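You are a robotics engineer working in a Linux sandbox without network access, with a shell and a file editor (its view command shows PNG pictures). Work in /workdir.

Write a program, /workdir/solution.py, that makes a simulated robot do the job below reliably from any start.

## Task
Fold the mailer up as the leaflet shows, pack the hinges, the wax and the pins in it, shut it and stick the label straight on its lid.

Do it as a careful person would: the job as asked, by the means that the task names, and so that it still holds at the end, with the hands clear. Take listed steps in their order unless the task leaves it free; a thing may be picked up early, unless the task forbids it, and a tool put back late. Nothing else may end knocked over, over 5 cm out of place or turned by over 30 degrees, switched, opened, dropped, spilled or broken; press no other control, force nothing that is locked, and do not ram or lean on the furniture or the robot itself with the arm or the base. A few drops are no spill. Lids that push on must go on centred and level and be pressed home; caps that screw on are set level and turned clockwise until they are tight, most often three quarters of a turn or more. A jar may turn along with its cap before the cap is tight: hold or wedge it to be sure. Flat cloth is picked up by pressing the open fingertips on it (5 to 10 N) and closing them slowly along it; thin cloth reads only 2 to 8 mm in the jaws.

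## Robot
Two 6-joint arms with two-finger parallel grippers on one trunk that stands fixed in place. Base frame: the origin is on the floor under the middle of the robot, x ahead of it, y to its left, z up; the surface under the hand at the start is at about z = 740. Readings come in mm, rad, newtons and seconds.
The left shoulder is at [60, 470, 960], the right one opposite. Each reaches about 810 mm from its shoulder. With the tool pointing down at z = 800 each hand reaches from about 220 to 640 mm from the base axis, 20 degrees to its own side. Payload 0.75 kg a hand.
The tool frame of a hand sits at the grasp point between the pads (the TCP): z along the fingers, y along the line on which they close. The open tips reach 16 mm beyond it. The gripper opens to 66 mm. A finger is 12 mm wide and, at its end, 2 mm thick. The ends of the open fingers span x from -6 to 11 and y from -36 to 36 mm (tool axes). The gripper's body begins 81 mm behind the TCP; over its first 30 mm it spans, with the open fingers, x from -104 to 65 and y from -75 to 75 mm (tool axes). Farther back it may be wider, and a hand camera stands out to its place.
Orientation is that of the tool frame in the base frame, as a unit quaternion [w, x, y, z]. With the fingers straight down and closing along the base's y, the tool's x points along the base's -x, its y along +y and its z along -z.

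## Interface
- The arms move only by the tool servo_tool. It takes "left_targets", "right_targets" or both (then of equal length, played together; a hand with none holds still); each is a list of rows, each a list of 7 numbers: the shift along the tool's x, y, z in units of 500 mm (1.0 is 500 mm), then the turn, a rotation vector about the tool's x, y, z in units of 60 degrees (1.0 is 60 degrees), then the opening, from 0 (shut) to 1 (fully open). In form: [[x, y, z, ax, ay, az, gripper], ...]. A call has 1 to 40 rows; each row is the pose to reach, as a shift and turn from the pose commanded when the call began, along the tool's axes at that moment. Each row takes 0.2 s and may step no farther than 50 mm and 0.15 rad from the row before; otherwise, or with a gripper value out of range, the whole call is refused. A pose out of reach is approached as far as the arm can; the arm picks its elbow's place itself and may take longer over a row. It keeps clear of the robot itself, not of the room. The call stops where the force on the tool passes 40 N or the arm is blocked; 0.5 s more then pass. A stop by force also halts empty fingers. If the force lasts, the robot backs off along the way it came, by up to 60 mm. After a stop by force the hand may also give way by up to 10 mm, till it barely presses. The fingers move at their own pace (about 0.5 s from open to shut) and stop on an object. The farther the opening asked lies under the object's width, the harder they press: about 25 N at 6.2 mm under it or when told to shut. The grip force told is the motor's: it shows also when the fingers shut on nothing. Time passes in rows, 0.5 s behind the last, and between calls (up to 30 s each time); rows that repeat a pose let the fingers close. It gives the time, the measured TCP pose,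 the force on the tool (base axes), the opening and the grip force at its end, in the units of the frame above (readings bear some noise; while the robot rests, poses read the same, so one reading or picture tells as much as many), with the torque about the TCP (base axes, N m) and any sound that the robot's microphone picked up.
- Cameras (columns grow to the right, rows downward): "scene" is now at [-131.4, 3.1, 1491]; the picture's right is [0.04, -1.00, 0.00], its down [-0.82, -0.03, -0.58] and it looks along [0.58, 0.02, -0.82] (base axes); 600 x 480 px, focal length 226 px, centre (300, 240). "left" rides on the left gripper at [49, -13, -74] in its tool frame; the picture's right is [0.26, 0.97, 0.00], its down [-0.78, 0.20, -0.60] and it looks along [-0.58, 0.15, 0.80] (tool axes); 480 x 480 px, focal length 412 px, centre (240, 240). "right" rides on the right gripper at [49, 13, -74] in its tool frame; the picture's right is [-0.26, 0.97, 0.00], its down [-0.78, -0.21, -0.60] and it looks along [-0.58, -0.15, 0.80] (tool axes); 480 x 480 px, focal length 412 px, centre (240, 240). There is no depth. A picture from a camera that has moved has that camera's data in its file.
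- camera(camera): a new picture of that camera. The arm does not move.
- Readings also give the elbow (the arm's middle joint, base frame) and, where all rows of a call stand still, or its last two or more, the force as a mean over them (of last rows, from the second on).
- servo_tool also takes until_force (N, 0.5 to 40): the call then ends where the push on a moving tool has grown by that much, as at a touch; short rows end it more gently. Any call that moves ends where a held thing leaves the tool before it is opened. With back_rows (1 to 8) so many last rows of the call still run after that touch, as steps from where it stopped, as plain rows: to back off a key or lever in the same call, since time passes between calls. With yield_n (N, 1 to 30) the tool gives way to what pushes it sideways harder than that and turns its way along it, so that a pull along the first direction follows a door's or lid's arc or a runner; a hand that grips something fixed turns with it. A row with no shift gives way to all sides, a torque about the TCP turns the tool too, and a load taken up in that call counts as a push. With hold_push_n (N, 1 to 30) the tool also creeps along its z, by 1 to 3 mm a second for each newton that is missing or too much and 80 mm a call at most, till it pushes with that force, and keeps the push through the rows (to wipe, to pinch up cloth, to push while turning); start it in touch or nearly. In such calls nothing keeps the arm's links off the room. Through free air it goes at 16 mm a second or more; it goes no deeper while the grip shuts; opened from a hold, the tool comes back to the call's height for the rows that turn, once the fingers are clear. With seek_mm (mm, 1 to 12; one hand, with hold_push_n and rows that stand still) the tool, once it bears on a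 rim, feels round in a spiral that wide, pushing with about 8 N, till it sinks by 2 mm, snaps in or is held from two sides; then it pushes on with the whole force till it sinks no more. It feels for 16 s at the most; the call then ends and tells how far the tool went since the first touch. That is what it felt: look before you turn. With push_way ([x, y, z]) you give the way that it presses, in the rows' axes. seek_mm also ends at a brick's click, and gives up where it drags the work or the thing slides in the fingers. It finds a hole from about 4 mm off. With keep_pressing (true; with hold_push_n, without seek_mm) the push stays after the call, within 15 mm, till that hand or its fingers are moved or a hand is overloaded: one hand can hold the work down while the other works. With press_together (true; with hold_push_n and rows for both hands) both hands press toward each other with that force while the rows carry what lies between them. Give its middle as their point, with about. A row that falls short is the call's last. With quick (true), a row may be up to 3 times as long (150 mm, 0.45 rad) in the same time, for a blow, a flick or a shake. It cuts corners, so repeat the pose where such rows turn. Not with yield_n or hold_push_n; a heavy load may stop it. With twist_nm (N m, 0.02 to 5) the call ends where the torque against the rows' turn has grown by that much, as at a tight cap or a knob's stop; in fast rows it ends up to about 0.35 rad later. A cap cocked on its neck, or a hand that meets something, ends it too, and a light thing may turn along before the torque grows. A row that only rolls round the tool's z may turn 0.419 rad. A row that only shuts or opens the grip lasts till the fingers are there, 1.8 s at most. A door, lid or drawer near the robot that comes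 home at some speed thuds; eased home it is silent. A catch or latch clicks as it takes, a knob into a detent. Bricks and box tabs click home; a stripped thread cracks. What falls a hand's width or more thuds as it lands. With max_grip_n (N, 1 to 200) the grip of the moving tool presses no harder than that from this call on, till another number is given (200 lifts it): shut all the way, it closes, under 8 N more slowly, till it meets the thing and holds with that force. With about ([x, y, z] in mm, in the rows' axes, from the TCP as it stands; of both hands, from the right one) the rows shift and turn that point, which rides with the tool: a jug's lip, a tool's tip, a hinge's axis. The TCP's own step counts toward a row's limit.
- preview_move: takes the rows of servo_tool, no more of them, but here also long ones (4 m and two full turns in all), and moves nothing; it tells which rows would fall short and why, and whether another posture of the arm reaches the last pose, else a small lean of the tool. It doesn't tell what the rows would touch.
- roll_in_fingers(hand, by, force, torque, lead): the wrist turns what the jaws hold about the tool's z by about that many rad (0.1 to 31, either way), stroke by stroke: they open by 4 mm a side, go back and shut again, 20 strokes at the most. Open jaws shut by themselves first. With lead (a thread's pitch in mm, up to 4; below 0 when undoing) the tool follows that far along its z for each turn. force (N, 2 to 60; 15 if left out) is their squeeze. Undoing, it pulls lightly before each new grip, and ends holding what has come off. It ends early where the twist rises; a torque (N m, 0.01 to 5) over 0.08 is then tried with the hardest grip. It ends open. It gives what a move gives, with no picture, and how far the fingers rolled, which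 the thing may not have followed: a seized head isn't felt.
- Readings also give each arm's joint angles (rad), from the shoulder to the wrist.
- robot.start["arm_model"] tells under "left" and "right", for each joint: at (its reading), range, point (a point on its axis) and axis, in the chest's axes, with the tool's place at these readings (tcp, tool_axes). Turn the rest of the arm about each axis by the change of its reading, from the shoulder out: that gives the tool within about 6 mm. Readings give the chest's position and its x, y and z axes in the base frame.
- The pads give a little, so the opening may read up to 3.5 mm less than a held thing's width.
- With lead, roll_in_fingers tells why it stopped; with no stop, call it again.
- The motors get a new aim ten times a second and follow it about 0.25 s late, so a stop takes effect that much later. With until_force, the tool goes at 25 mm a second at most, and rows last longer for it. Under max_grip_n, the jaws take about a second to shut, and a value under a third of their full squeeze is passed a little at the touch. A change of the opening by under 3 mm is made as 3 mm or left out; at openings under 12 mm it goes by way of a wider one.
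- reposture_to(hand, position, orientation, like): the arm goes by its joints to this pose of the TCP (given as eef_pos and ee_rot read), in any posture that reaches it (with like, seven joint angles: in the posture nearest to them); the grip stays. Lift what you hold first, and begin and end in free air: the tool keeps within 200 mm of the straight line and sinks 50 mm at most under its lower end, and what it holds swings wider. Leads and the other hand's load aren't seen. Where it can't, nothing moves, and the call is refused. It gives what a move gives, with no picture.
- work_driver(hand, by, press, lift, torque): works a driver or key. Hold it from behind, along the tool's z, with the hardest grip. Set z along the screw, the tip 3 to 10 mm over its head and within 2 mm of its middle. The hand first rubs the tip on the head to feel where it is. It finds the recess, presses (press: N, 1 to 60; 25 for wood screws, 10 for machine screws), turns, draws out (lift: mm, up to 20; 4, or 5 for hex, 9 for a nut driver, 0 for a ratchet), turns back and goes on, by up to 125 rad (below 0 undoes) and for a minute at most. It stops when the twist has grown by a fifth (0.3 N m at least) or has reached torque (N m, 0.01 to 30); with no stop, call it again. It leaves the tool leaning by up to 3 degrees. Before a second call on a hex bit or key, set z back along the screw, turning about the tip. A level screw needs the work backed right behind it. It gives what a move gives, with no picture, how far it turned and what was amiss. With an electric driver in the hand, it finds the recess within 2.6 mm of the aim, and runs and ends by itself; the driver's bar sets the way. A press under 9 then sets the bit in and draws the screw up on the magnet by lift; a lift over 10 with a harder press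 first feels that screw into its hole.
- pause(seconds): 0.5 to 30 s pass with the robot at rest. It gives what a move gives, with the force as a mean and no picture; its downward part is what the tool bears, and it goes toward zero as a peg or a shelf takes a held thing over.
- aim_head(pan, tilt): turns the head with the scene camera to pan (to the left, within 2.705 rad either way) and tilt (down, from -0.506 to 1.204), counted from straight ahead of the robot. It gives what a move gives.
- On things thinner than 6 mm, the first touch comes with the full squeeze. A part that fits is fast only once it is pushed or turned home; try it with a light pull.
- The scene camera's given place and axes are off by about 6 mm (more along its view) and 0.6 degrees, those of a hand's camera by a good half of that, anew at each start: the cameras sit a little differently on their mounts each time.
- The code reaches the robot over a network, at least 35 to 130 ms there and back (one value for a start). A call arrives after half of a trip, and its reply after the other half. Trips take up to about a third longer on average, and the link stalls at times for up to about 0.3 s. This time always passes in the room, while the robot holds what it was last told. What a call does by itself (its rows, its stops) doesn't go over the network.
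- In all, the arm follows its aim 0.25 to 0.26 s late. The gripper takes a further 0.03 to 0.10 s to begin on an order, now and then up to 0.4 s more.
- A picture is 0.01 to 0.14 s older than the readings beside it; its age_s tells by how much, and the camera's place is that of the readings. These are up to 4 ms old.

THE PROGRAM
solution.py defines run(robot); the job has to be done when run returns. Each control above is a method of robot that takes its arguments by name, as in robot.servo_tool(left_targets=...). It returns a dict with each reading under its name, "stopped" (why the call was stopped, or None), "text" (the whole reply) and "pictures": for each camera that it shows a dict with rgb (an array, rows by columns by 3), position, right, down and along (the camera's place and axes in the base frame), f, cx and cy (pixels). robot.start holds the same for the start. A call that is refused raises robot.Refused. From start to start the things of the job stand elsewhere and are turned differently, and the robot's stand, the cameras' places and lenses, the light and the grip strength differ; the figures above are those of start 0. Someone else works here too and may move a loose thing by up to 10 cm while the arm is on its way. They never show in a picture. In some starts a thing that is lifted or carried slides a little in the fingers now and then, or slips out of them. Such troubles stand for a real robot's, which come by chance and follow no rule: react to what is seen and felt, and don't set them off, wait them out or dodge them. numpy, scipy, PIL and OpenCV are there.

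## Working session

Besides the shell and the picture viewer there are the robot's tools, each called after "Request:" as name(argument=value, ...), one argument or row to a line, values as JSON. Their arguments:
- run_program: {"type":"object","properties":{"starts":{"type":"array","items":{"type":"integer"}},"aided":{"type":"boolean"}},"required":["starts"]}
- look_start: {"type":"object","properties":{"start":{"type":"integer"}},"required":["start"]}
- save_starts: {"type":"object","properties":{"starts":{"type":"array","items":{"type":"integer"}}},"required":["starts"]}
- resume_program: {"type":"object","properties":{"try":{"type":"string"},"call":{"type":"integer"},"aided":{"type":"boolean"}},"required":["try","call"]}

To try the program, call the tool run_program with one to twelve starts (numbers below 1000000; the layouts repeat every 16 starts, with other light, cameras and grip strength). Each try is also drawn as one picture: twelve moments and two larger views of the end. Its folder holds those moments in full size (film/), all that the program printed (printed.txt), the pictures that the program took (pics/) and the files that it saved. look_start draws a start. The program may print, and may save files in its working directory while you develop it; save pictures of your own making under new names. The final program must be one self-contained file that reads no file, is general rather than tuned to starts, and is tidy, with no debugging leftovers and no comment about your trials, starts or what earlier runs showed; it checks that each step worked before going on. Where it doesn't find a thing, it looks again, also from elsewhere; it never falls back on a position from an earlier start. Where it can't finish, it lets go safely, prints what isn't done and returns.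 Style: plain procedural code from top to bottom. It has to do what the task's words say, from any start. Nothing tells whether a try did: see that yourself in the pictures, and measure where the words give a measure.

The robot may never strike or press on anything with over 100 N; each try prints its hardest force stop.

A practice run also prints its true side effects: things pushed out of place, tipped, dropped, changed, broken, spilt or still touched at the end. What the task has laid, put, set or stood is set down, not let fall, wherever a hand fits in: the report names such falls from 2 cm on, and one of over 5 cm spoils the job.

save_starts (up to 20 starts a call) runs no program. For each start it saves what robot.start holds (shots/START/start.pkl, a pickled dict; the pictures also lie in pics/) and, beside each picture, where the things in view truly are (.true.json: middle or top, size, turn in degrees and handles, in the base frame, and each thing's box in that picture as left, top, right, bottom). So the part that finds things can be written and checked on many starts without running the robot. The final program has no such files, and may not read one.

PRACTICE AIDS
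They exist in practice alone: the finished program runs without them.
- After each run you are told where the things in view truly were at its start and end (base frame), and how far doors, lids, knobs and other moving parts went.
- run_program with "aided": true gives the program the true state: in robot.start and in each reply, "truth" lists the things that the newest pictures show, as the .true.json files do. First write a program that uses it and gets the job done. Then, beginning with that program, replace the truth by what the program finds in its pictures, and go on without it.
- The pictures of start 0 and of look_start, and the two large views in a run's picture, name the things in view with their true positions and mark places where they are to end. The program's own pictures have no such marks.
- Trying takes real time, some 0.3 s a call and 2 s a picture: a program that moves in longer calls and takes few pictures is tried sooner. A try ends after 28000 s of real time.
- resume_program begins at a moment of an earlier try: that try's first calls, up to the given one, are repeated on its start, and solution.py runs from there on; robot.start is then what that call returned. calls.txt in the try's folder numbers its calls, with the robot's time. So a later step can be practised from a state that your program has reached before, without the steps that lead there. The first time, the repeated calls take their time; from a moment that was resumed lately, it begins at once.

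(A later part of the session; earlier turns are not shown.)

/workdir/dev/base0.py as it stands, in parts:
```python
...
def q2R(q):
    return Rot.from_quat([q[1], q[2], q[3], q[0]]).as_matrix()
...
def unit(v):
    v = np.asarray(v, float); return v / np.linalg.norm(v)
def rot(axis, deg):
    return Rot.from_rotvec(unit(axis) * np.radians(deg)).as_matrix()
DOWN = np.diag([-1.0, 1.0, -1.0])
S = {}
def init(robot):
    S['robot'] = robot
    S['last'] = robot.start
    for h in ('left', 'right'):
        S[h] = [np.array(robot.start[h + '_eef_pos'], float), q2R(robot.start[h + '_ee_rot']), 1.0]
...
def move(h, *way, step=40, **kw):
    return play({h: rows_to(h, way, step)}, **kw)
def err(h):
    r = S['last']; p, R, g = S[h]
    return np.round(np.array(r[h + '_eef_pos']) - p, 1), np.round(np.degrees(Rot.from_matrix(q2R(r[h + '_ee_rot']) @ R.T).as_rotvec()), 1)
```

View /workdir/runs/003_start0/film.png

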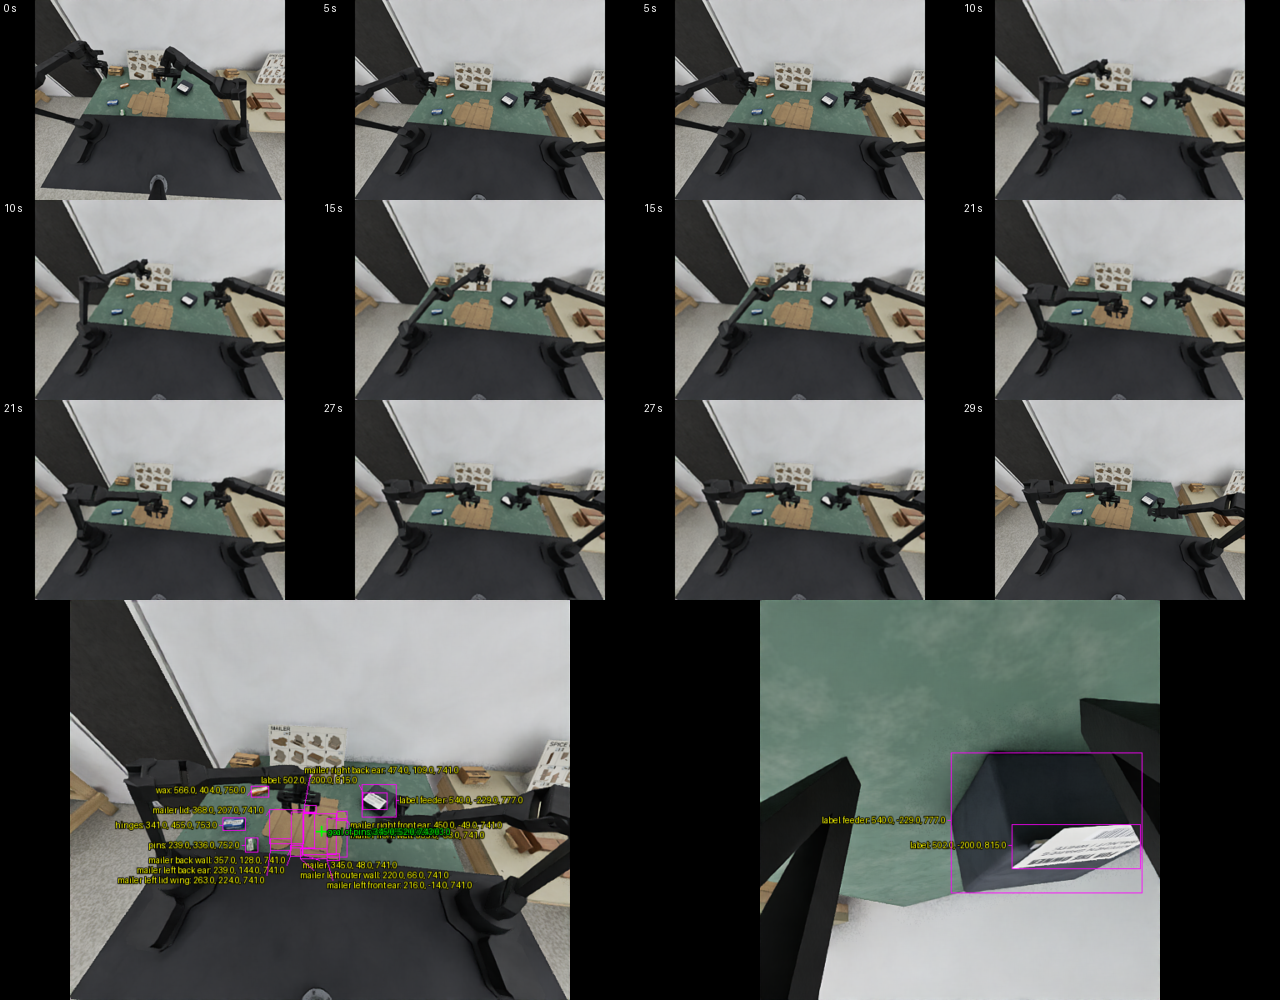

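```bash
cd /workdir; cat > dev/mont.py <<'EOF'
import sys
from PIL import Image, ImageDraw
import glob, os
# mont.py out cols scale flip files...
out=sys.argv[1]; cols=int(sys.argv[2]); sc=float(sys.argv[3]); flip=int(sys.argv[4]); fs=sys.argv[5:]
ims=[Image.open(f).convert('RGB') for f in fs]
ims=[im.rotate(180) if flip and 'scene' not in f else im for im,f in zip(ims,fs)]
ims=[im.resize((int(im.width*sc),int(im.height*sc)),Image.LANCZOS) for im in ims]
w=max(i.width for i in ims); h=max(i.height for i in ims)
W=Image.new('RGB',(w*cols,h*((len(ims)+cols-1)//cols)))
for i,im in enumerate(ims):
    d=ImageDraw.Draw(im); d.rectangle((0,0,90,12),fill=(0,0,0)); d.text((2,1),os.path.basename(fs[i])[:-4],fill=(255,255,0))
    W.paste(im,((i%cols)*w,(i//cols)*h))
W.save(out)
EOF
cd runs/003_start0/pics; python3 /workdir/dev/mont.py /workdir/m.png 3 1.2 1 006_left.png 011_left.png 015_left.png 008_left.png 013_left.png 017_left.png
```

```text
(no output)
```

View /workdir/m.png

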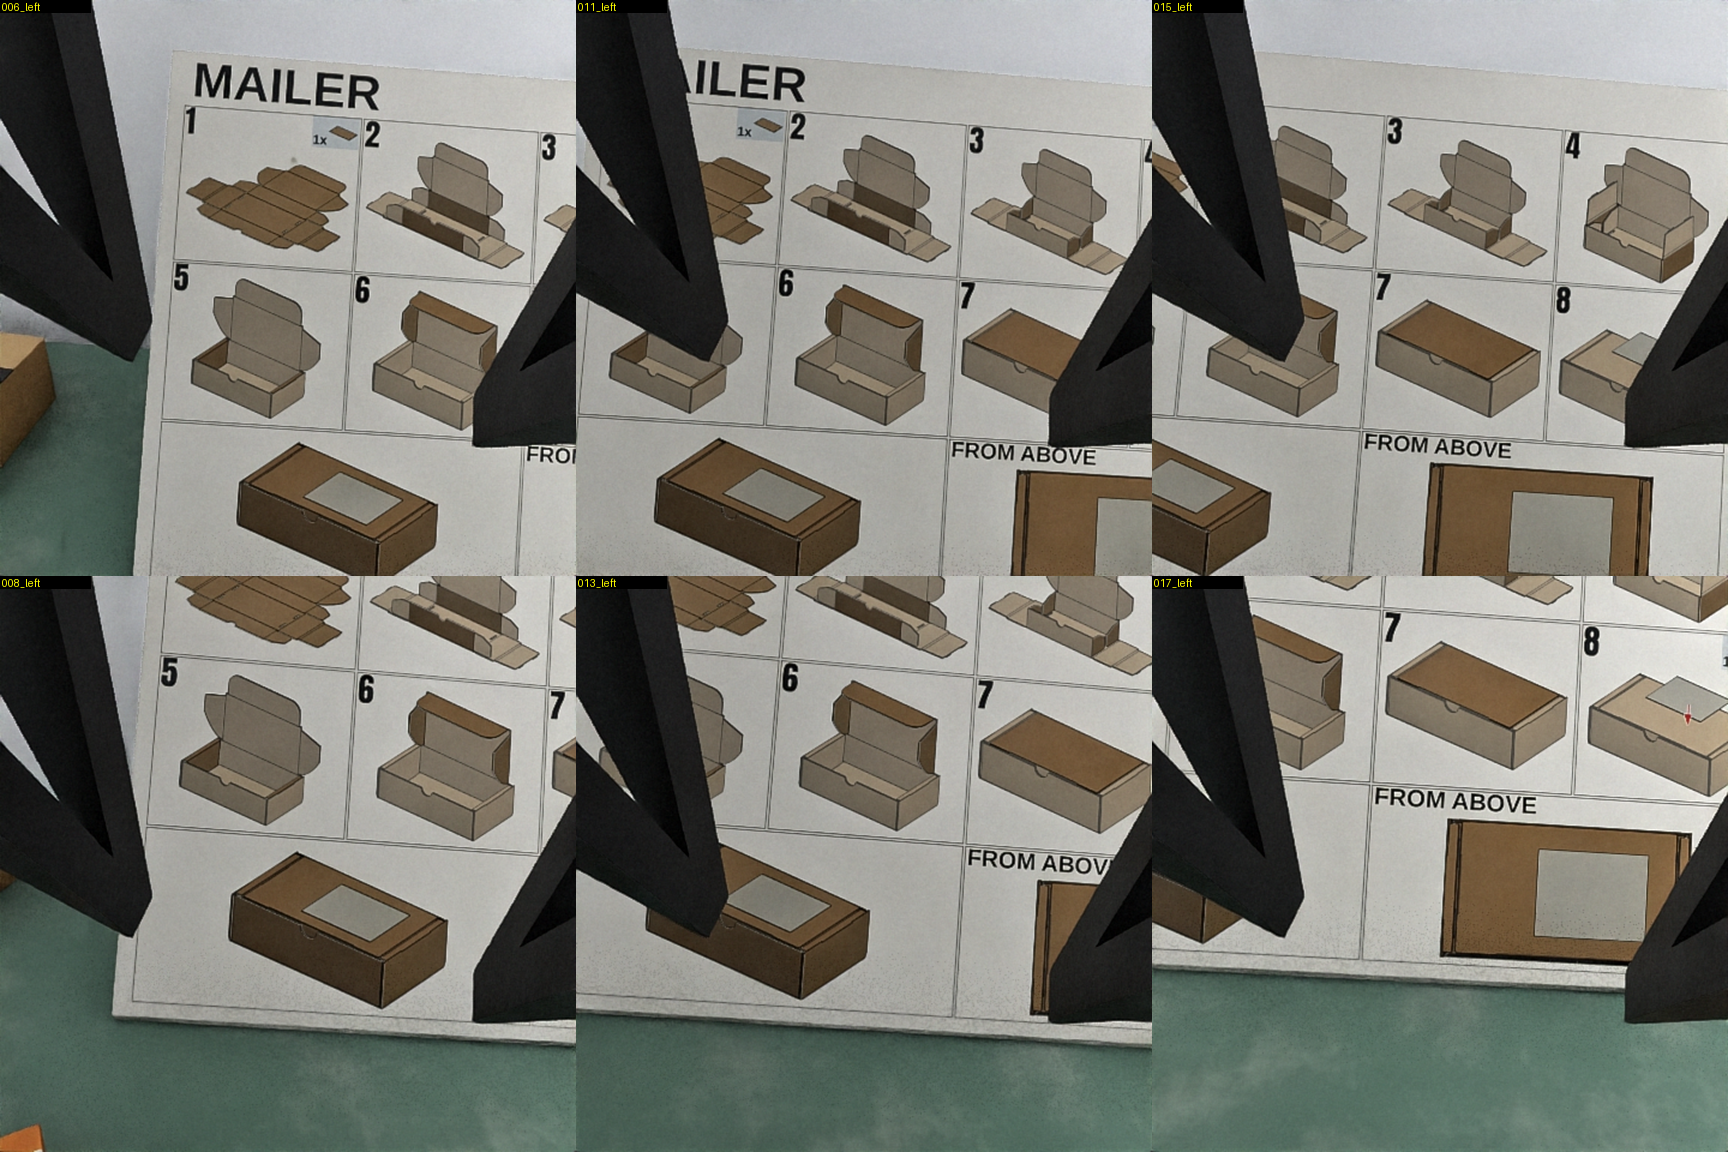

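```bash
cd /workdir/runs/003_start0/pics; python3 /workdir/dev/mont.py /workdir/m.png 3 1.2 1 026_left.png 028_left.png 030_left.png 032_left.png 035_right.png 022_left.png; cd /workdir; python3 - <<'EOF'
from PIL import Image
a=Image.open('/workdir/runs/003_start0/pics/015_left.png').rotate(180).crop((180,90,480,380)).resize((1050,1015),Image.LANCZOS)
a.save('m2.png')
EOF
```

```text
(no output)
```

View /workdir/m.png

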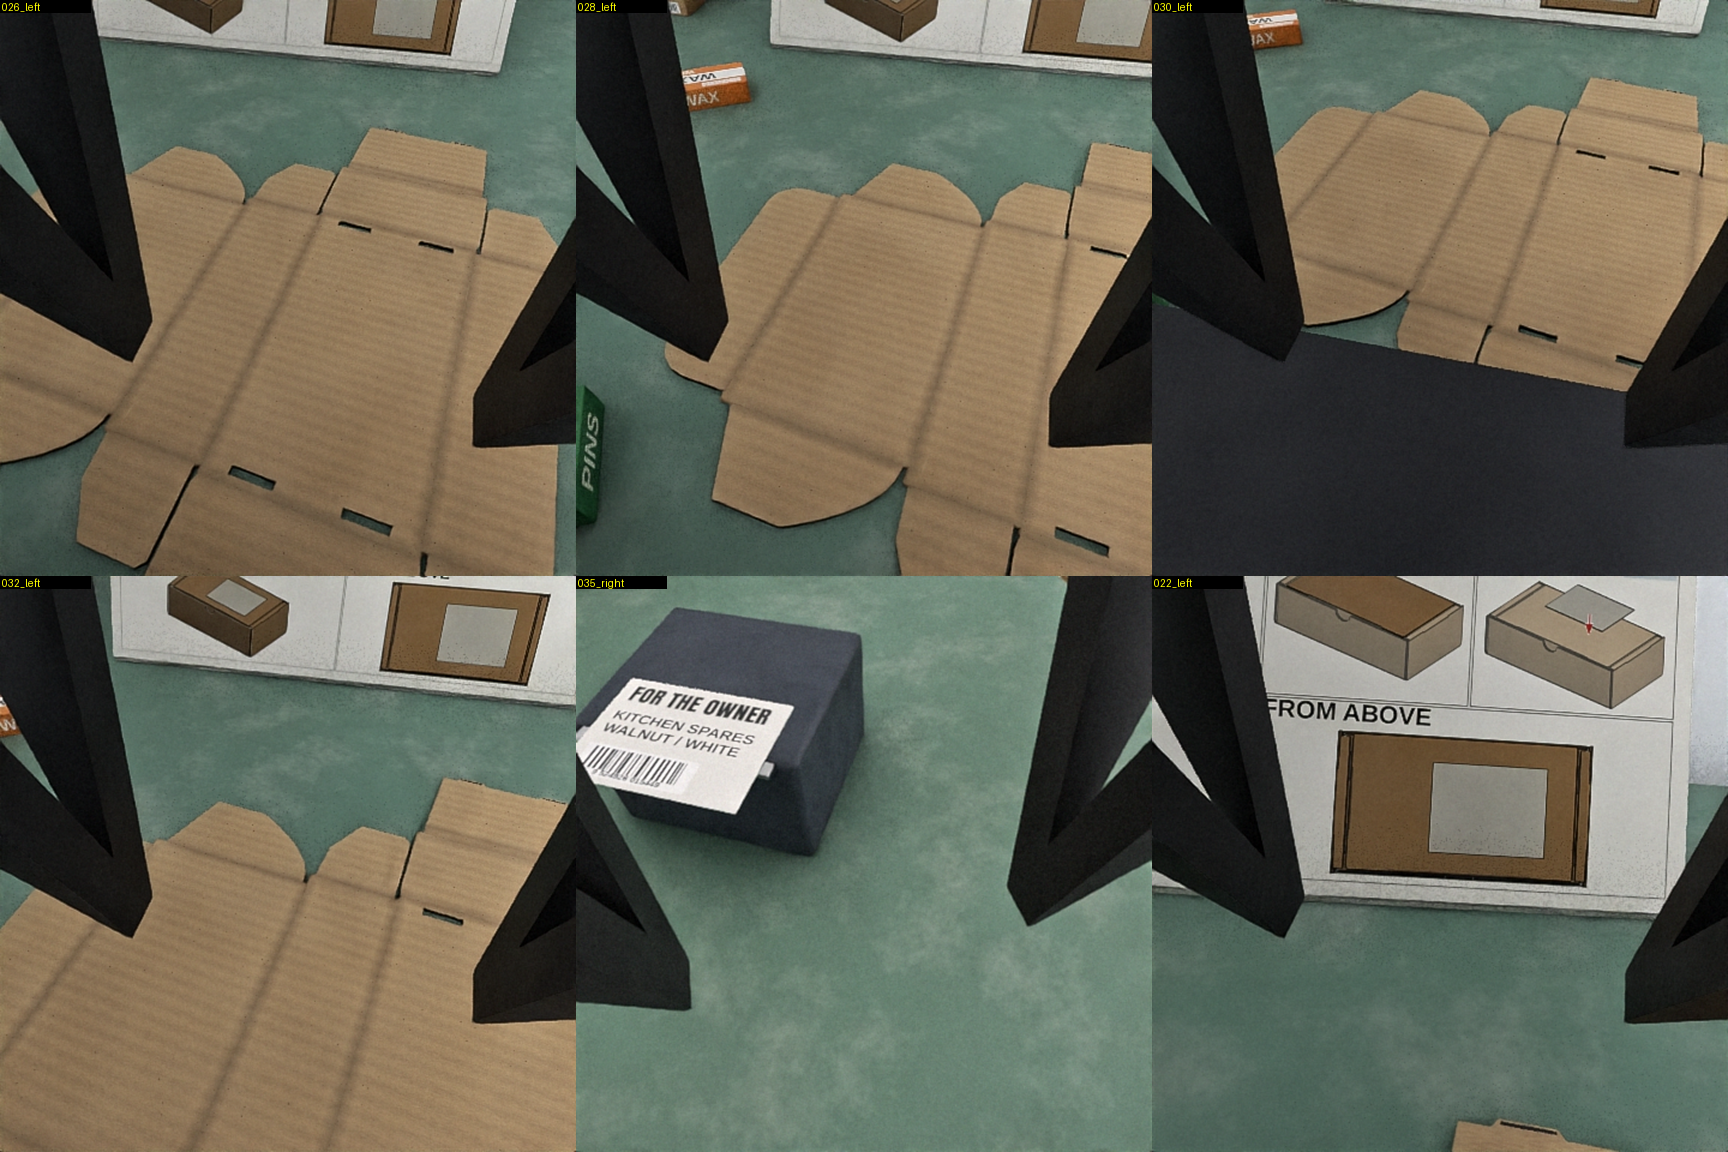

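View /workdir/m2.png

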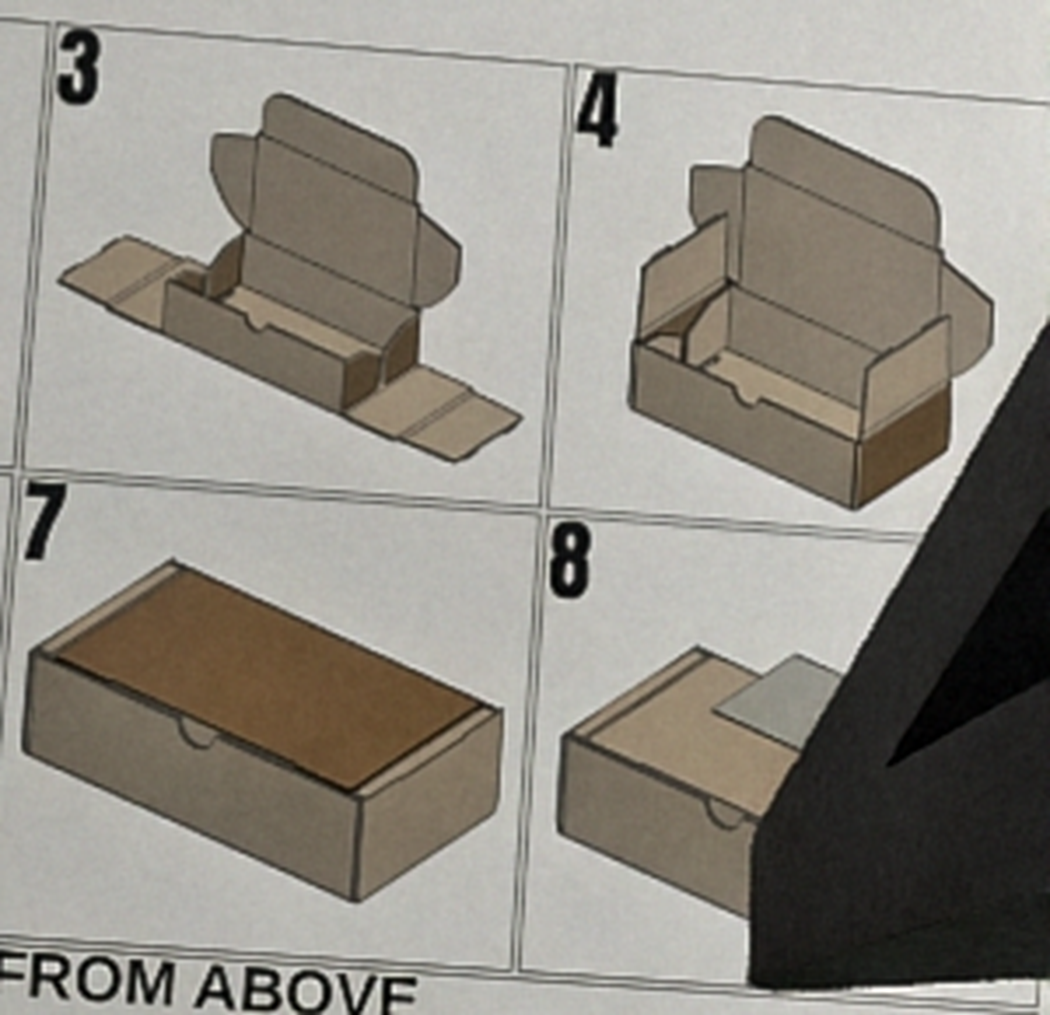

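```bash
cd /workdir; cat > dev/geo.py <<'EOF'
import json,numpy as np,collections
acc=collections.defaultdict(list)
for s in range(16):
    seen={}
    for c in ['scene','left','right']:
        for t in json.load(open(f'shots/{s}/pics/000_{c}.true.json'))['things']:
            seen[t['name']]=t
    m=seen['mailer']; c=np.array(m['centre'])
    ys=[]
    for n,t in seen.items():
        if 'axis' in t:
            a=np.degrees(np.arctan2(t['axis'][1],t['axis'][0])); d=(a-m['yaw']+45)%90-45; ys.append(d)
    y=np.radians(m['yaw']+np.mean(ys)); R=np.array([[np.cos(y),-np.sin(y),0],[np.sin(y),np.cos(y),0],[0,0,1]])
    for n,t in seen.items():
        if 'axis' in t:
            acc[n].append([*(R.T@(np.array(t['centre'])-c))[:2],*(R.T@(np.array(t['pivot'])-c))[:2],*(R.T@np.array(t['axis']))[:2],*t['shut_open'],*((R.T@(np.array(t['handles'][0])-c))[:2] if 'handles' in t else [0,0])])
    if 'label feeder' in seen: print(seen['label feeder'],seen['label'])
for n in sorted(acc): print(f'{n:28s}',len(acc[n]),np.round(np.mean(acc[n],0),1).tolist(), np.round(np.std(acc[n],0).max(),1))
EOF
python3 dev/geo.py; python3 - <<'EOF'
import json,numpy as np,cv2
# rectified view
def rect(f,z=743):
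    j=json.load(open(f+'.json')); im=cv2.imread(f+'.png')
    y=np.radians(-8.4); R=np.array([[np.cos(y),-np.sin(y)],[np.sin(y),np.cos(y)]])
    U,V=np.meshgrid(np.arange(-240,240,0.5),np.arange(290,-140,-0.5))
    P=np.stack([345+R[0,0]*U+R[0,1]*V,48+R[1,0]*U+R[1,1]*V,0*U+z],-1)-j['position']
    d=P@j['along']; x=P@j['right']/d*j['f']+j['cx']; yy=P@j['down']/d*j['f']+j['cy']
    return cv2.remap(im,x.astype('f4'),yy.astype('f4'),cv2.INTER_CUBIC)
cv2.imwrite('/workdir/m.png',np.hstack([rect('/workdir/runs/003_start0/pics/026_left'),rect('/workdir/runs/003_start0/pics/028_left')]))
EOF
```

```text
{'name': 'label feeder', 'centre': [436.0, -251.0, 777.0], 'size': [120.0, 118.0, 75.0], 'yaw': -113.0, 'tilt': 0, 'foot_top_z': [740.0, 815.0], 'box': [0, 142, 116, 310]} {'name': 'label', 'centre': [392.0, -232.0, 815.0], 'size': [90.0, 70.0, 0.0], 'yaw': -113.0, 'tilt': 0, 'foot_top_z': [815.0, 816.0], 'box': [0, 148, 59, 237]}
{'name': 'label feeder', 'centre': [332.0, -220.0, 777.0], 'size': [120.0, 118.0, 75.0], 'yaw': -72.0, 'tilt': 0, 'foot_top_z': [740.0, 815.0], 'box': [0, 147, 33, 226]} {'name': 'label', 'centre': [287.0, -235.0, 815.0], 'size': [90.0, 70.0, 0.0], 'yaw': -72.0, 'tilt': 0, 'foot_top_z': [815.0, 816.0]}
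mailer back wall             11 [0.2, 81.7, 0.1, 53.9, 1.0, -0.0, 90.0, 0.0, 0.0, 0.0] 0.5
mailer front wall            13 [0.4, -81.5, 0.2, -54.2, -1.0, 0.0, 90.0, 0.0, 0.0, 0.0] 0.4
mailer left back ear         11 [-118.6, 79.8, -94.9, 82.2, -0.0, 1.0, 90.0, 0.0, -136.8, 75.9] 0.5
mailer left front ear        9 [-118.3, -80.3, -94.6, -82.3, -0.0, 1.0, 90.0, 0.0, -136.5, -76.3] 0.6
mailer left inner wall       12 [-186.9, -0.2, -160.1, -0.1, -0.0, 1.0, 90.0, 0.0, -206.3, -0.3] 0.6
mailer left lid wing         8 [-106.7, 162.1, -87.1, 159.7, -0.0, 1.0, 90.0, 0.0, -125.0, 173.3] 0.7
mailer left outer wall       9 [-125.9, -0.2, -98.1, -0.1, -0.0, 1.0, 90.0, 0.0, 0.0, 0.0] 0.5
mailer left wall top         9 [-156.7, -0.4, -152.9, -0.2, -0.0, 1.0, 90.0, 0.0, 0.0, 0.0] 0.6
mailer lid                   5 [-0.1, 161.2, -0.2, 108.8, 1.0, -0.0, 90.0, 0.0, 0.0, 0.0] 0.7
mailer right back ear        9 [118.6, 80.0, 95.0, 82.2, -0.0, -1.0, 90.0, 0.0, 136.7, 76.4] 0.5
mailer right front ear       13 [118.7, -80.0, 94.9, -82.3, -0.0, -1.0, 90.0, 0.0, 137.2, -76.2] 0.5
mailer right inner wall      11 [187.3, 0.3, 160.1, 0.1, -0.0, -1.0, 90.0, 0.0, 206.3, 0.2] 0.7
mailer right lid wing        6 [107.1, 162.3, 87.2, 159.9, -0.0, -1.0, 90.0, 0.0, 125.2, 173.7] 0.8
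mailer right outer wall      14 [126.2, 0.1, 98.5, -0.0, -0.0, -1.0, 90.0, 0.0, 0.0, 0.0] 0.4
mailer right wall top        11 [156.9, 0.1, 153.5, 0.1, -0.0, -1.0, 90.0, 0.0, 0.0, 0.0] 0.5
mailer tuck flap             4 [-0.2, 237.7, -0.3, 213.5, 1.0, -0.0, 90.0, 0.0, -0.6, 253.7] 0.8
```

View /workdir/m.png

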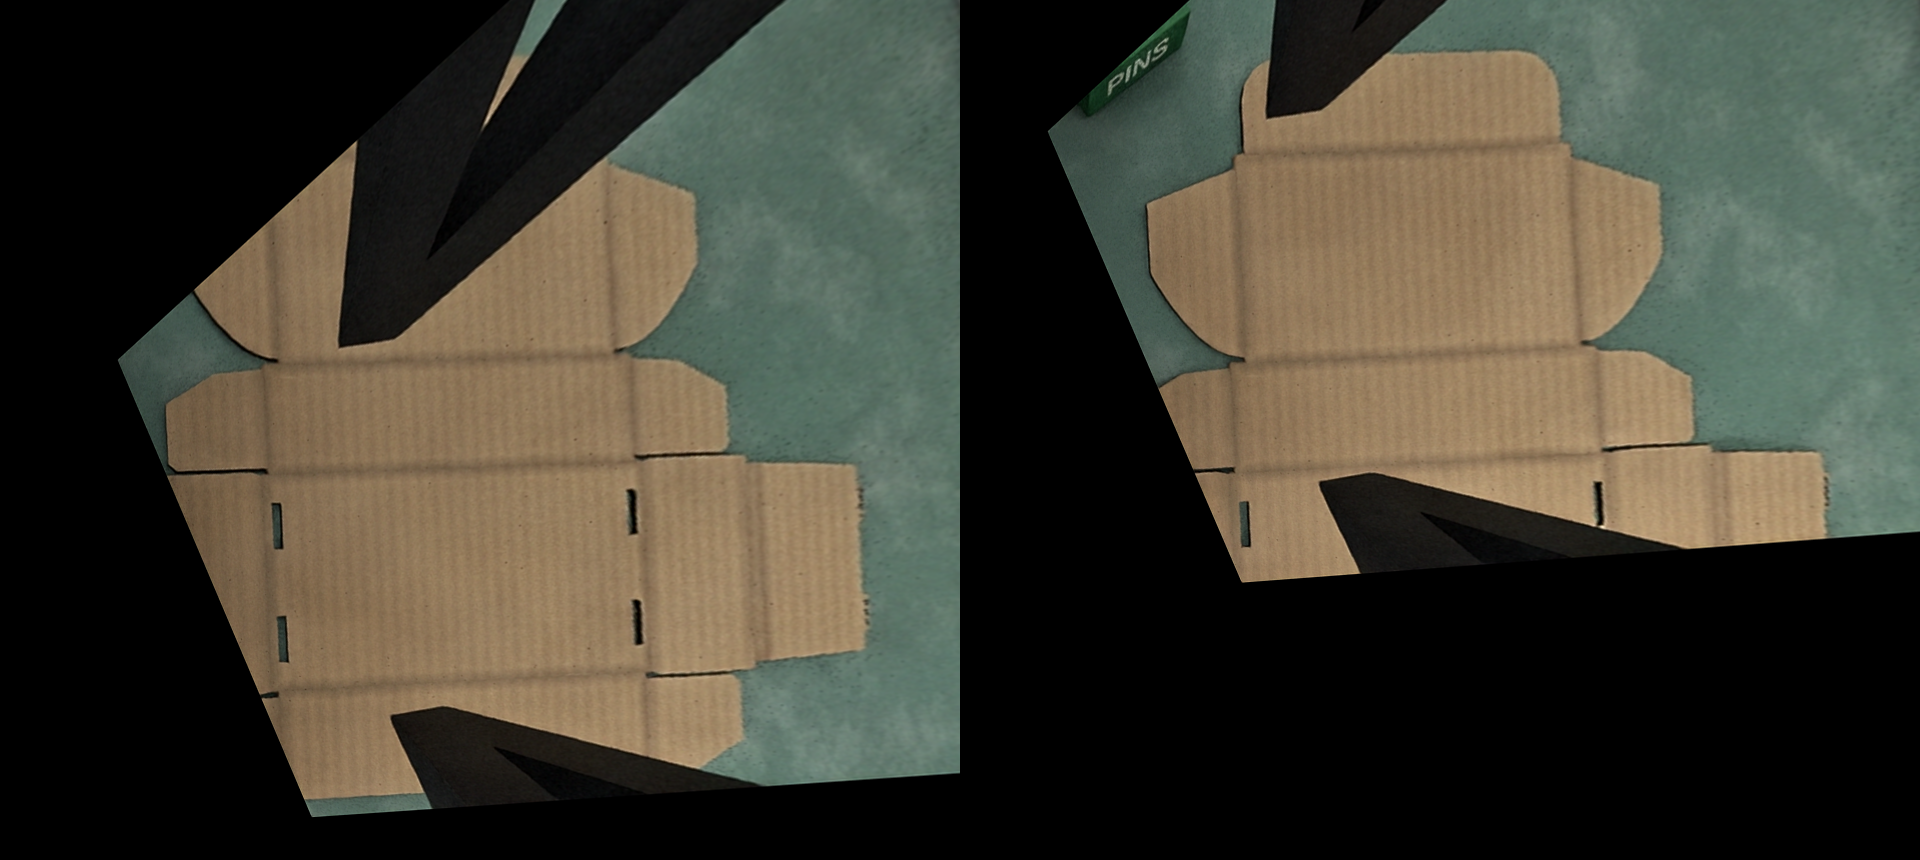

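```bash
cd /workdir; cat > dev/kin.py <<'EOF'
import numpy as np, pickle
from scipy.spatial.transform import Rotation as Rot
st=pickle.load(open('/workdir/shots/0/start.pkl','rb'))
AM=st['arm_model']; CH=np.array([0,0,960.])
def fk(h,q,AM=AM):
    m=AM[h]; R=np.eye(3); t=np.zeros(3); pts=[]; axs=[]
    for i in range(7):
        a=np.array(m['axis'][i]); p=np.array(m['point'][i])
        pts.append(R@p+t+CH); axs.append(R@a)
        if i==2: continue
        Q=Rot.from_rotvec(a/np.linalg.norm(a)*(q[i]-m['at'][i])).as_matrix()
        t=t+R@(p-Q@p); R=R@Q
    return R@np.array(m['tcp'])+t+CH, R@np.array(m['tool_axes']).T, np.array(pts), np.array(axs)
if __name__=='__main__':
    np.set_printoptions(precision=3,suppress=True)
    for h in AM:
        p,R,pts,axs=fk(h,np.zeros(7)); print(h,p,'\n',R,'\n',pts,'\n',axs)
EOF
python3 dev/kin.py
cat > dev/t1.py <<'EOF'

def run(robot):
    init(robot)
    move('right', ([300, -300, 1000], DOWN))
    robot.aim_head(pan=0.0, tilt=0.8)
    # left camera looks along -y, level
    RL = rot([0,0,1], -90+15) @ rot([0,1,0], -54) @ DOWN
    move('left', ([330, 250, 960], RL))
    move('left', ([330, 130, 935], RL))
    for g in (1, 0):
        for yaw in (0, 45, 90, 135, 180):
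            move('right', ([330, -110, 940], rot([0,0,1], yaw) @ DOWN, g), (None, None), (None, None))
            print(err('right'))
            robot.camera(camera='left')
        robot.camera(camera='right')
        robot.camera(camera='scene')
    print(robot.preview_move(right_targets=[[0,0,0.1,0,0,0,1],[1,0,0.1,0,0,0,1]]))
EOF
cat dev/base0.py dev/t1.py > solution.py
```

```text
left [ 119.394  470.023 1759.872] 
 [[ 1.     0.001 -0.001]
 [-0.001  1.    -0.   ]
 [ 0.001  0.     1.   ]] 
 [[  60.     470.     912.   ]
 [  60.     470.     960.   ]
 [  60.     470.     960.   ]
 [ 119.506  469.958 1259.989]
 [ 119.49   469.968 1460.071]
 [ 119.435  470.015 1560.052]
 [ 119.497  469.995 1664.864]] 
 [[ 0.  0. -1.]
 [ 0.  1.  0.]
 [ 0.  0.  0.]
 [ 0.  1.  0.]
 [ 0.  0. -1.]
 [ 0.  1.  0.]
 [ 0.  0. -1.]]
right [ 119.504 -470.007 1759.73 ] 
 [[ 1.    -0.001 -0.001]
 [ 0.001  1.     0.   ]
 [ 0.001 -0.     1.   ]] 
 [[  60.    -470.     911.9  ]
 [  60.    -470.     960.   ]
 [  60.    -470.     960.   ]
 [ 119.536 -470.017 1260.071]
 [ 119.568 -469.981 1460.037]
 [ 119.578 -470.03  1559.999]
 [ 119.584 -469.978 1664.715]] 
 [[ 0.  0.  1.]
 [ 0.  1.  0.]
 [ 0.  0.  0.]
 [ 0.  1.  0.]
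 [-0.  0.  1.]
 [ 0.  1. -0.]
 [-0.  0.  1.]]
```

Request:
run_program(
  starts=[4],
)

```text
start 4: the program ran to its end; ended at 37 s after 29 calls; force stops 0; side effects: none; picture: runs/004_start4/film.png
truly, at the start (base frame, mm): mailer middle [399.0, -9.0, 741.0], turned -4.0 degrees; hinges middle [354.0, 420.0, 753.0], turned -125.0 degrees; mailer inside top [400.0, -5.0, 743.0], turned -4.0 degrees; wax middle [537.0, 420.0, 750.0], turned 21.0 degrees; pins middle [606.0, 245.0, 752.0], turned -73.0 degrees; label middle [392.0, -232.0, 815.0], turned -113.0 degrees; mailer front wall middle [394.0, -90.0, 741.0], turned to 0.0 degrees (shut 90.0, open 0.0); mailer left front ear middle [276.0, -81.0, 741.0], turned to -0.0 degrees (shut 90.0, open 0.0); mailer left outer wall middle [274.0, 0.0, 741.0], turned to -0.0 degrees (shut 90.0, open 0.0); mailer left wall top middle [243.0, 2.0, 741.0], turned to 0.0 degrees (shut 90.0, open 0.0); mailer back wall middle [405.0, 73.0, 741.0], turned to -0.0 degrees (shut 90.0, open 0.0); mailer left back ear middle [287.0, 79.0, 741.0], turned to 0.0 degrees (shut 90.0, open 0.0); mailer left inner wall middle [213.0, 4.0, 741.0], turned to 0.0 degrees (shut 90.0, open 0.0); mailer right front ear middle [512.0, -97.0, 741.0], turned to -0.0 degrees (shut 90.0, open 0.0); mailer right outer wall middle [525.0, -18.0, 741.0], turned to -0.0 degrees (shut 90.0, open 0.0); label feeder middle [436.0, -251.0, 777.0], turned -113.0 degrees
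truly, at the end (base frame, mm): mailer middle [399.0, -9.0, 741.0], turned -4.0 degrees; hinges middle [354.0, 420.0, 753.0], turned -125.0 degrees; mailer inside top [400.0, -5.0, 743.0], turned -4.0 degrees; wax middle [537.0, 420.0, 750.0], turned 21.0 degrees; pins middle [606.0, 245.0, 752.0], turned -73.0 degrees; label middle [392.0, -232.0, 815.0], turned -113.0 degrees; mailer left lid wing middle [304.0, 161.0, 741.0], turned to 0.0 degrees (shut 90.0, open 0.0); mailer left back ear middle [287.0, 79.0, 741.0], turned to 0.0 degrees (shut 90.0, open 0.0); mailer front wall middle [394.0, -90.0, 741.0], turned to 0.0 degrees (shut 90.0, open 0.0); mailer left front ear middle [276.0, -81.0, 741.0], turned to -0.0 degrees (shut 90.0, open 0.0); mailer lid middle [411.0, 152.0, 741.0], turned to -0.0 degrees (shut 90.0, open 0.0); mailer back wall middle [405.0, 73.0, 741.0], turned to -0.0 degrees (shut 90.0, open 0.0); mailer tuck flap middle [416.0, 228.0, 741.0], turned to -0.0 degrees (shut 90.0, open 0.0); label feeder middle [436.0, -251.0, 777.0], turned -113.0 degrees; mailer left outer wall middle [274.0, 0.0, 741.0], turned to -0.0 degrees (shut 90.0, open 0.0); mailer left wall top middle [243.0, 2.0, 741.0], turned to 0.0 degrees (shut 90.0, open 0.0)
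truly, parts that move: mailer front wall turns from 90 (shut) to 0 (open) degrees: 0 at the start, 0 to 0 on the way, 0 at the end; mailer left front ear turns from 90 (shut) to 0 (open) degrees: -0 at the start, -0 to -0 on the way, -0 at the end; mailer left outer wall turns from 90 (shut) to 0 (open) degrees: -0 at the start, -0 to -0 on the way, -0 at the end; mailer left wall top turns from 90 (shut) to 0 (open) degrees: 0 at the start, 0 to 0 on the way, 0 at the end; mailer back wall turns from 90 (shut) to 0 (open) degrees: -0 at the start, -0 to -0 on the way, -0 at the end; mailer left back ear turns from 90 (shut) to 0 (open) degrees: 0 at the start, 0 to 0 on the way, 0 at the end; mailer left inner wall turns from 90 (shut) to 0 (open) degrees: 0 at the start, 0 to 0 on the way, 0 at the end; mailer right front ear turns from 90 (shut) to 0 (open) degrees: -0 at the start, -0 to -0 on the way, -0 at the end
(array([-1.4, -1.7,  2.2]), array([0.3, 0.1, 0. ]))
(array([-0.8, -1.1,  1.8]), array([ 0.3, -0. , -0.1]))
(array([-0.5, -0.5,  1.9]), array([ 0.4, -0.1, -0.3]))
(array([-0.3, -1.3,  1.9]), array([ 0.2, -0.2, -0.4]))
(array([-0.2, -0.2,  1.7]), array([ 0.5, -0.1, -0.3]))
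(array([-0.3, -0.5,  1.6]), array([ 0.2, -0.1,  0.1]))
(array([-0.4, -0.3,  1.6]), array([ 0.4, -0.1, -0.2]))
(array([ 0. , -0.4,  1.6]), array([ 0.2, -0.1,  0. ]))
(array([-0.3, -0.2,  1.5]), array([ 0.4, -0. , -0.2]))
(array([ 0. , -0.6,  1.3]), array([ 0.2, -0.2, -0.2]))
{'stopped': None, 'text': 'right hand would fall short: row 2 (row 2: the arm is stretched; short by 301.0 mm and 0.0 rad; no clear posture reaches the last pose from here)', 'right hand would fall short': 'row 2 (row 2: the arm is stretched; short by 301.0 mm and 0.0 rad; no clear posture reaches the last pose from here)', 'pictures': {}}
```

```bash
cd /workdir/runs/004_start4/pics; python3 /workdir/dev/mont.py /workdir/m.png 5 0.8 1 $(ls *_left.png | tail -n +2); ls *_right.png *_scene.png
```

```text
000_right.png
000_scene.png
018_right.png
019_scene.png
033_right.png
034_scene.png
```

View /workdir/m.png

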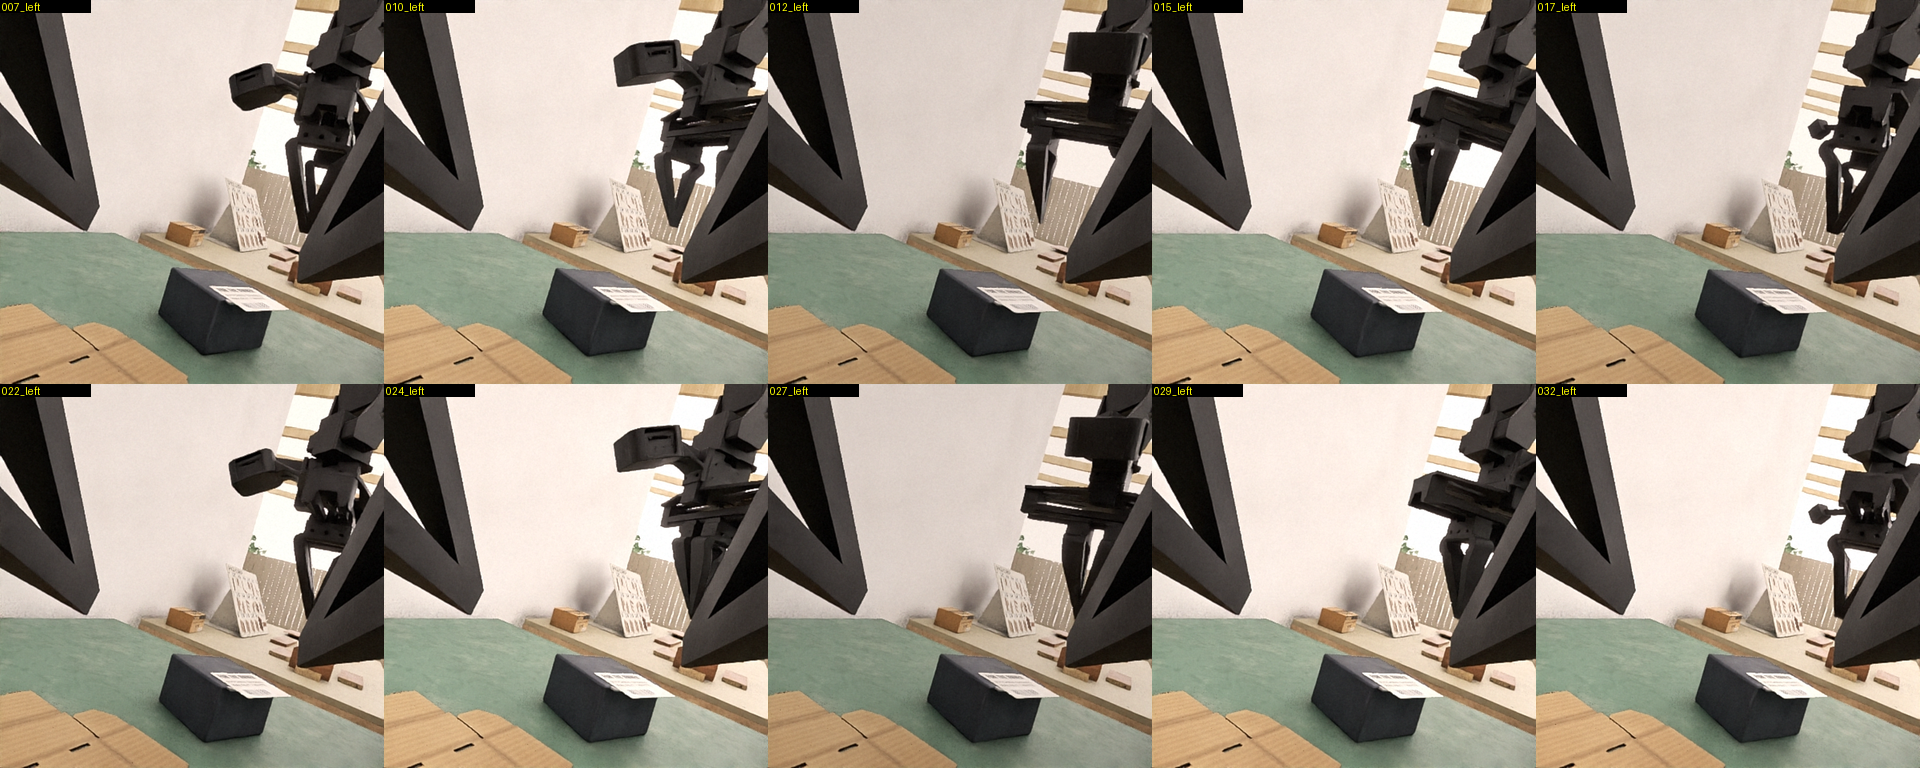

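```bash
cd /workdir; cat >> dev/base0.py <<'EOF'
def cam_in_tool(h):
    st = S['robot'].start; c = st['pictures'][h]
    R = q2R(st[h + '_ee_rot']); p = np.array(st[h + '_eef_pos'])
    return R.T @ (np.array(c['position']) - p), R.T @ np.array([c['right'], c['down'], c['along']]).T
def look_pose(h, eye, at, down=(0, 0, 1)):
    a = unit(np.array(at, float) - eye); r = unit(np.cross(down, a)); d = np.cross(a, r)
    t, Rc = cam_in_tool(h)
    R = Rot.from_matrix(np.array([r, d, a]).T @ Rc.T).as_matrix()
    return np.array(eye, float) - R @ t, R
EOF
cat > dev/t1.py <<'EOF'

def run(robot):
    init(robot)
    move('right', ([300, -300, 1000], DOWN))
    p, R = look_pose('left', [330, 190, 990], [330, -110, 990])
    move('left', (p + [0,100,0], R), (p, R))
    print(err('left'), cam_in_tool('left'), cam_in_tool('right'))
    out = []
    for g in (1, 0):
        for yaw in (0, 45, 90, 135, 180) if g else (180, 135, 90, 45, 0):
            move('right', ([330, -110, 930], rot([0,0,1], yaw) @ DOWN, g), (None, None), (None, None))
            r = robot.camera(camera='left')
            out.append((r['pictures']['left'], S['last']['right_eef_pos'], S['last']['right_ee_rot'], g))
        robot.camera(camera='right')
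    pickle.dump(out, open('g.pkl', 'wb'))
EOF
cat dev/base0.py dev/t1.py > solution.py
```

```text
(no output)
```

Request:
run_program(
  starts=[4],
  aided=true,
)

```text
start 4: the program ran to its end; ended at 31 s after 24 calls; force stops 0; side effects: none; picture: runs/005_start4/film.png
truly, at the start (base frame, mm): mailer middle [399.0, -9.0, 741.0], turned -4.0 degrees; hinges middle [354.0, 420.0, 753.0], turned -125.0 degrees; mailer inside top [400.0, -5.0, 743.0], turned -4.0 degrees; wax middle [537.0, 420.0, 750.0], turned 21.0 degrees; pins middle [606.0, 245.0, 752.0], turned -73.0 degrees; label middle [392.0, -232.0, 815.0], turned -113.0 degrees; mailer front wall middle [394.0, -90.0, 741.0], turned to 0.0 degrees (shut 90.0, open 0.0); mailer left front ear middle [276.0, -81.0, 741.0], turned to -0.0 degrees (shut 90.0, open 0.0); mailer left outer wall middle [274.0, 0.0, 741.0], turned to -0.0 degrees (shut 90.0, open 0.0); mailer left wall top middle [243.0, 2.0, 741.0], turned to 0.0 degrees (shut 90.0, open 0.0); mailer back wall middle [405.0, 73.0, 741.0], turned to -0.0 degrees (shut 90.0, open 0.0); mailer left back ear middle [287.0, 79.0, 741.0], turned to 0.0 degrees (shut 90.0, open 0.0); mailer left inner wall middle [213.0, 4.0, 741.0], turned to 0.0 degrees (shut 90.0, open 0.0); mailer right front ear middle [512.0, -97.0, 741.0], turned to -0.0 degrees (shut 90.0, open 0.0); mailer right outer wall middle [525.0, -18.0, 741.0], turned to -0.0 degrees (shut 90.0, open 0.0); label feeder middle [436.0, -251.0, 777.0], turned -113.0 degrees
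truly, at the end (base frame, mm): mailer middle [399.0, -9.0, 741.0], turned -4.0 degrees; hinges middle [354.0, 420.0, 753.0], turned -125.0 degrees; mailer inside top [400.0, -5.0, 743.0], turned -4.0 degrees; wax middle [537.0, 420.0, 750.0], turned 21.0 degrees; pins middle [606.0, 245.0, 752.0], turned -73.0 degrees; label middle [392.0, -232.0, 815.0], turned -113.0 degrees; mailer front wall middle [394.0, -90.0, 741.0], turned to 0.0 degrees (shut 90.0, open 0.0); mailer left front ear middle [276.0, -81.0, 741.0], turned to -0.0 degrees (shut 90.0, open 0.0); mailer left outer wall middle [274.0, 0.0, 741.0], turned to -0.0 degrees (shut 90.0, open 0.0); label feeder middle [436.0, -251.0, 777.0], turned -113.0 degrees; mailer left wall top middle [243.0, 2.0, 741.0], turned to 0.0 degrees (shut 90.0, open 0.0); mailer left back ear middle [287.0, 79.0, 741.0], turned to 0.0 degrees (shut 90.0, open 0.0); mailer left inner wall middle [213.0, 4.0, 741.0], turned to 0.0 degrees (shut 90.0, open 0.0); mailer left lid wing middle [304.0, 161.0, 741.0], turned to 0.0 degrees (shut 90.0, open 0.0); mailer back wall middle [405.0, 73.0, 741.0], turned to -0.0 degrees (shut 90.0, open 0.0); mailer right front ear middle [512.0, -97.0, 741.0], turned to -0.0 degrees (shut 90.0, open 0.0)
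truly, parts that move: mailer front wall turns from 90 (shut) to 0 (open) degrees: 0 at the start, 0 to 0 on the way, 0 at the end; mailer left front ear turns from 90 (shut) to 0 (open) degrees: -0 at the start, -0 to -0 on the way, -0 at the end; mailer left outer wall turns from 90 (shut) to 0 (open) degrees: -0 at the start, -0 to -0 on the way, -0 at the end; mailer left wall top turns from 90 (shut) to 0 (open) degrees: 0 at the start, 0 to 0 on the way, 0 at the end; mailer back wall turns from 90 (shut) to 0 (open) degrees: -0 at the start, -0 to -0 on the way, -0 at the end; mailer left back ear turns from 90 (shut) to 0 (open) degrees: 0 at the start, 0 to 0 on the way, 0 at the end; mailer left inner wall turns from 90 (shut) to 0 (open) degrees: 0 at the start, 0 to 0 on the way, 0 at the end; mailer right front ear turns from 90 (shut) to 0 (open) degrees: -0 at the start, -0 to -0 on the way, -0 at the end
(array([-3.2,  1.8,  1.4]), array([ 0.4,  0.1, -0.1])) (array([ 48.54043168, -11.95640026, -73.53612027]), array([[ 0.25743327, -0.77685059, -0.57480794],
       [ 0.96636057,  0.20545064,  0.15513759],
       [-0.00238796, -0.59532775,  0.80350496]])) (array([ 48.2116745 ,  12.35080362, -73.80448558]), array([[-0.25569028, -0.77629203, -0.57623321],
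       [ 0.96678308, -0.20597888, -0.15145481],
       [-0.00117782, -0.5958725 ,  0.80311288]]))
```

```bash
cd /workdir; cat > dev/v1.py <<'EOF'
import pickle,numpy as np,cv2
from base0 import *
out=pickle.load(open('/workdir/runs/005_start4/g.pkl','rb'))
tiles=[]
for i,ax in ((0,0),(2,1),(9,0),(7,1)):
    j,p,q,g=out[i]; R=q2R(q)
    A,Z=np.meshgrid(np.arange(-130,130,0.5),np.arange(-230,40,0.5))
    L=np.zeros(A.shape+(3,)); L[...,ax]=A; L[...,2]=Z
    P=L@R.T+p-j['position']
    d=P@j['along']; x=P@j['right']/d*j['f']+j['cx']; y=P@j['down']/d*j['f']+j['cy']
    im=(255*(j['rgb'][...,::-1]/255.)**0.55).astype('u1')
    t=cv2.remap(im,x.astype('f4'),y.astype('f4'),cv2.INTER_CUBIC)
    for a in range(-120,130,20):
        cv2.line(t,(2*(a+130),0),(2*(a+130),540),(0,0,255) if a==0 else (255,200,0),1) if a%40==0 else None
    for z in range(-200,40,40): cv2.line(t,(0,2*(z+230)),(520,2*(z+230)),(0,0,255) if z==0 else (255,200,0),1)
    tiles.append(t)
cv2.imwrite('/workdir/m.png',np.vstack([np.hstack(tiles[:2]),np.hstack(tiles[2:])]))
EOF
cd dev; python3 v1.py
```

```text
(no output)
```

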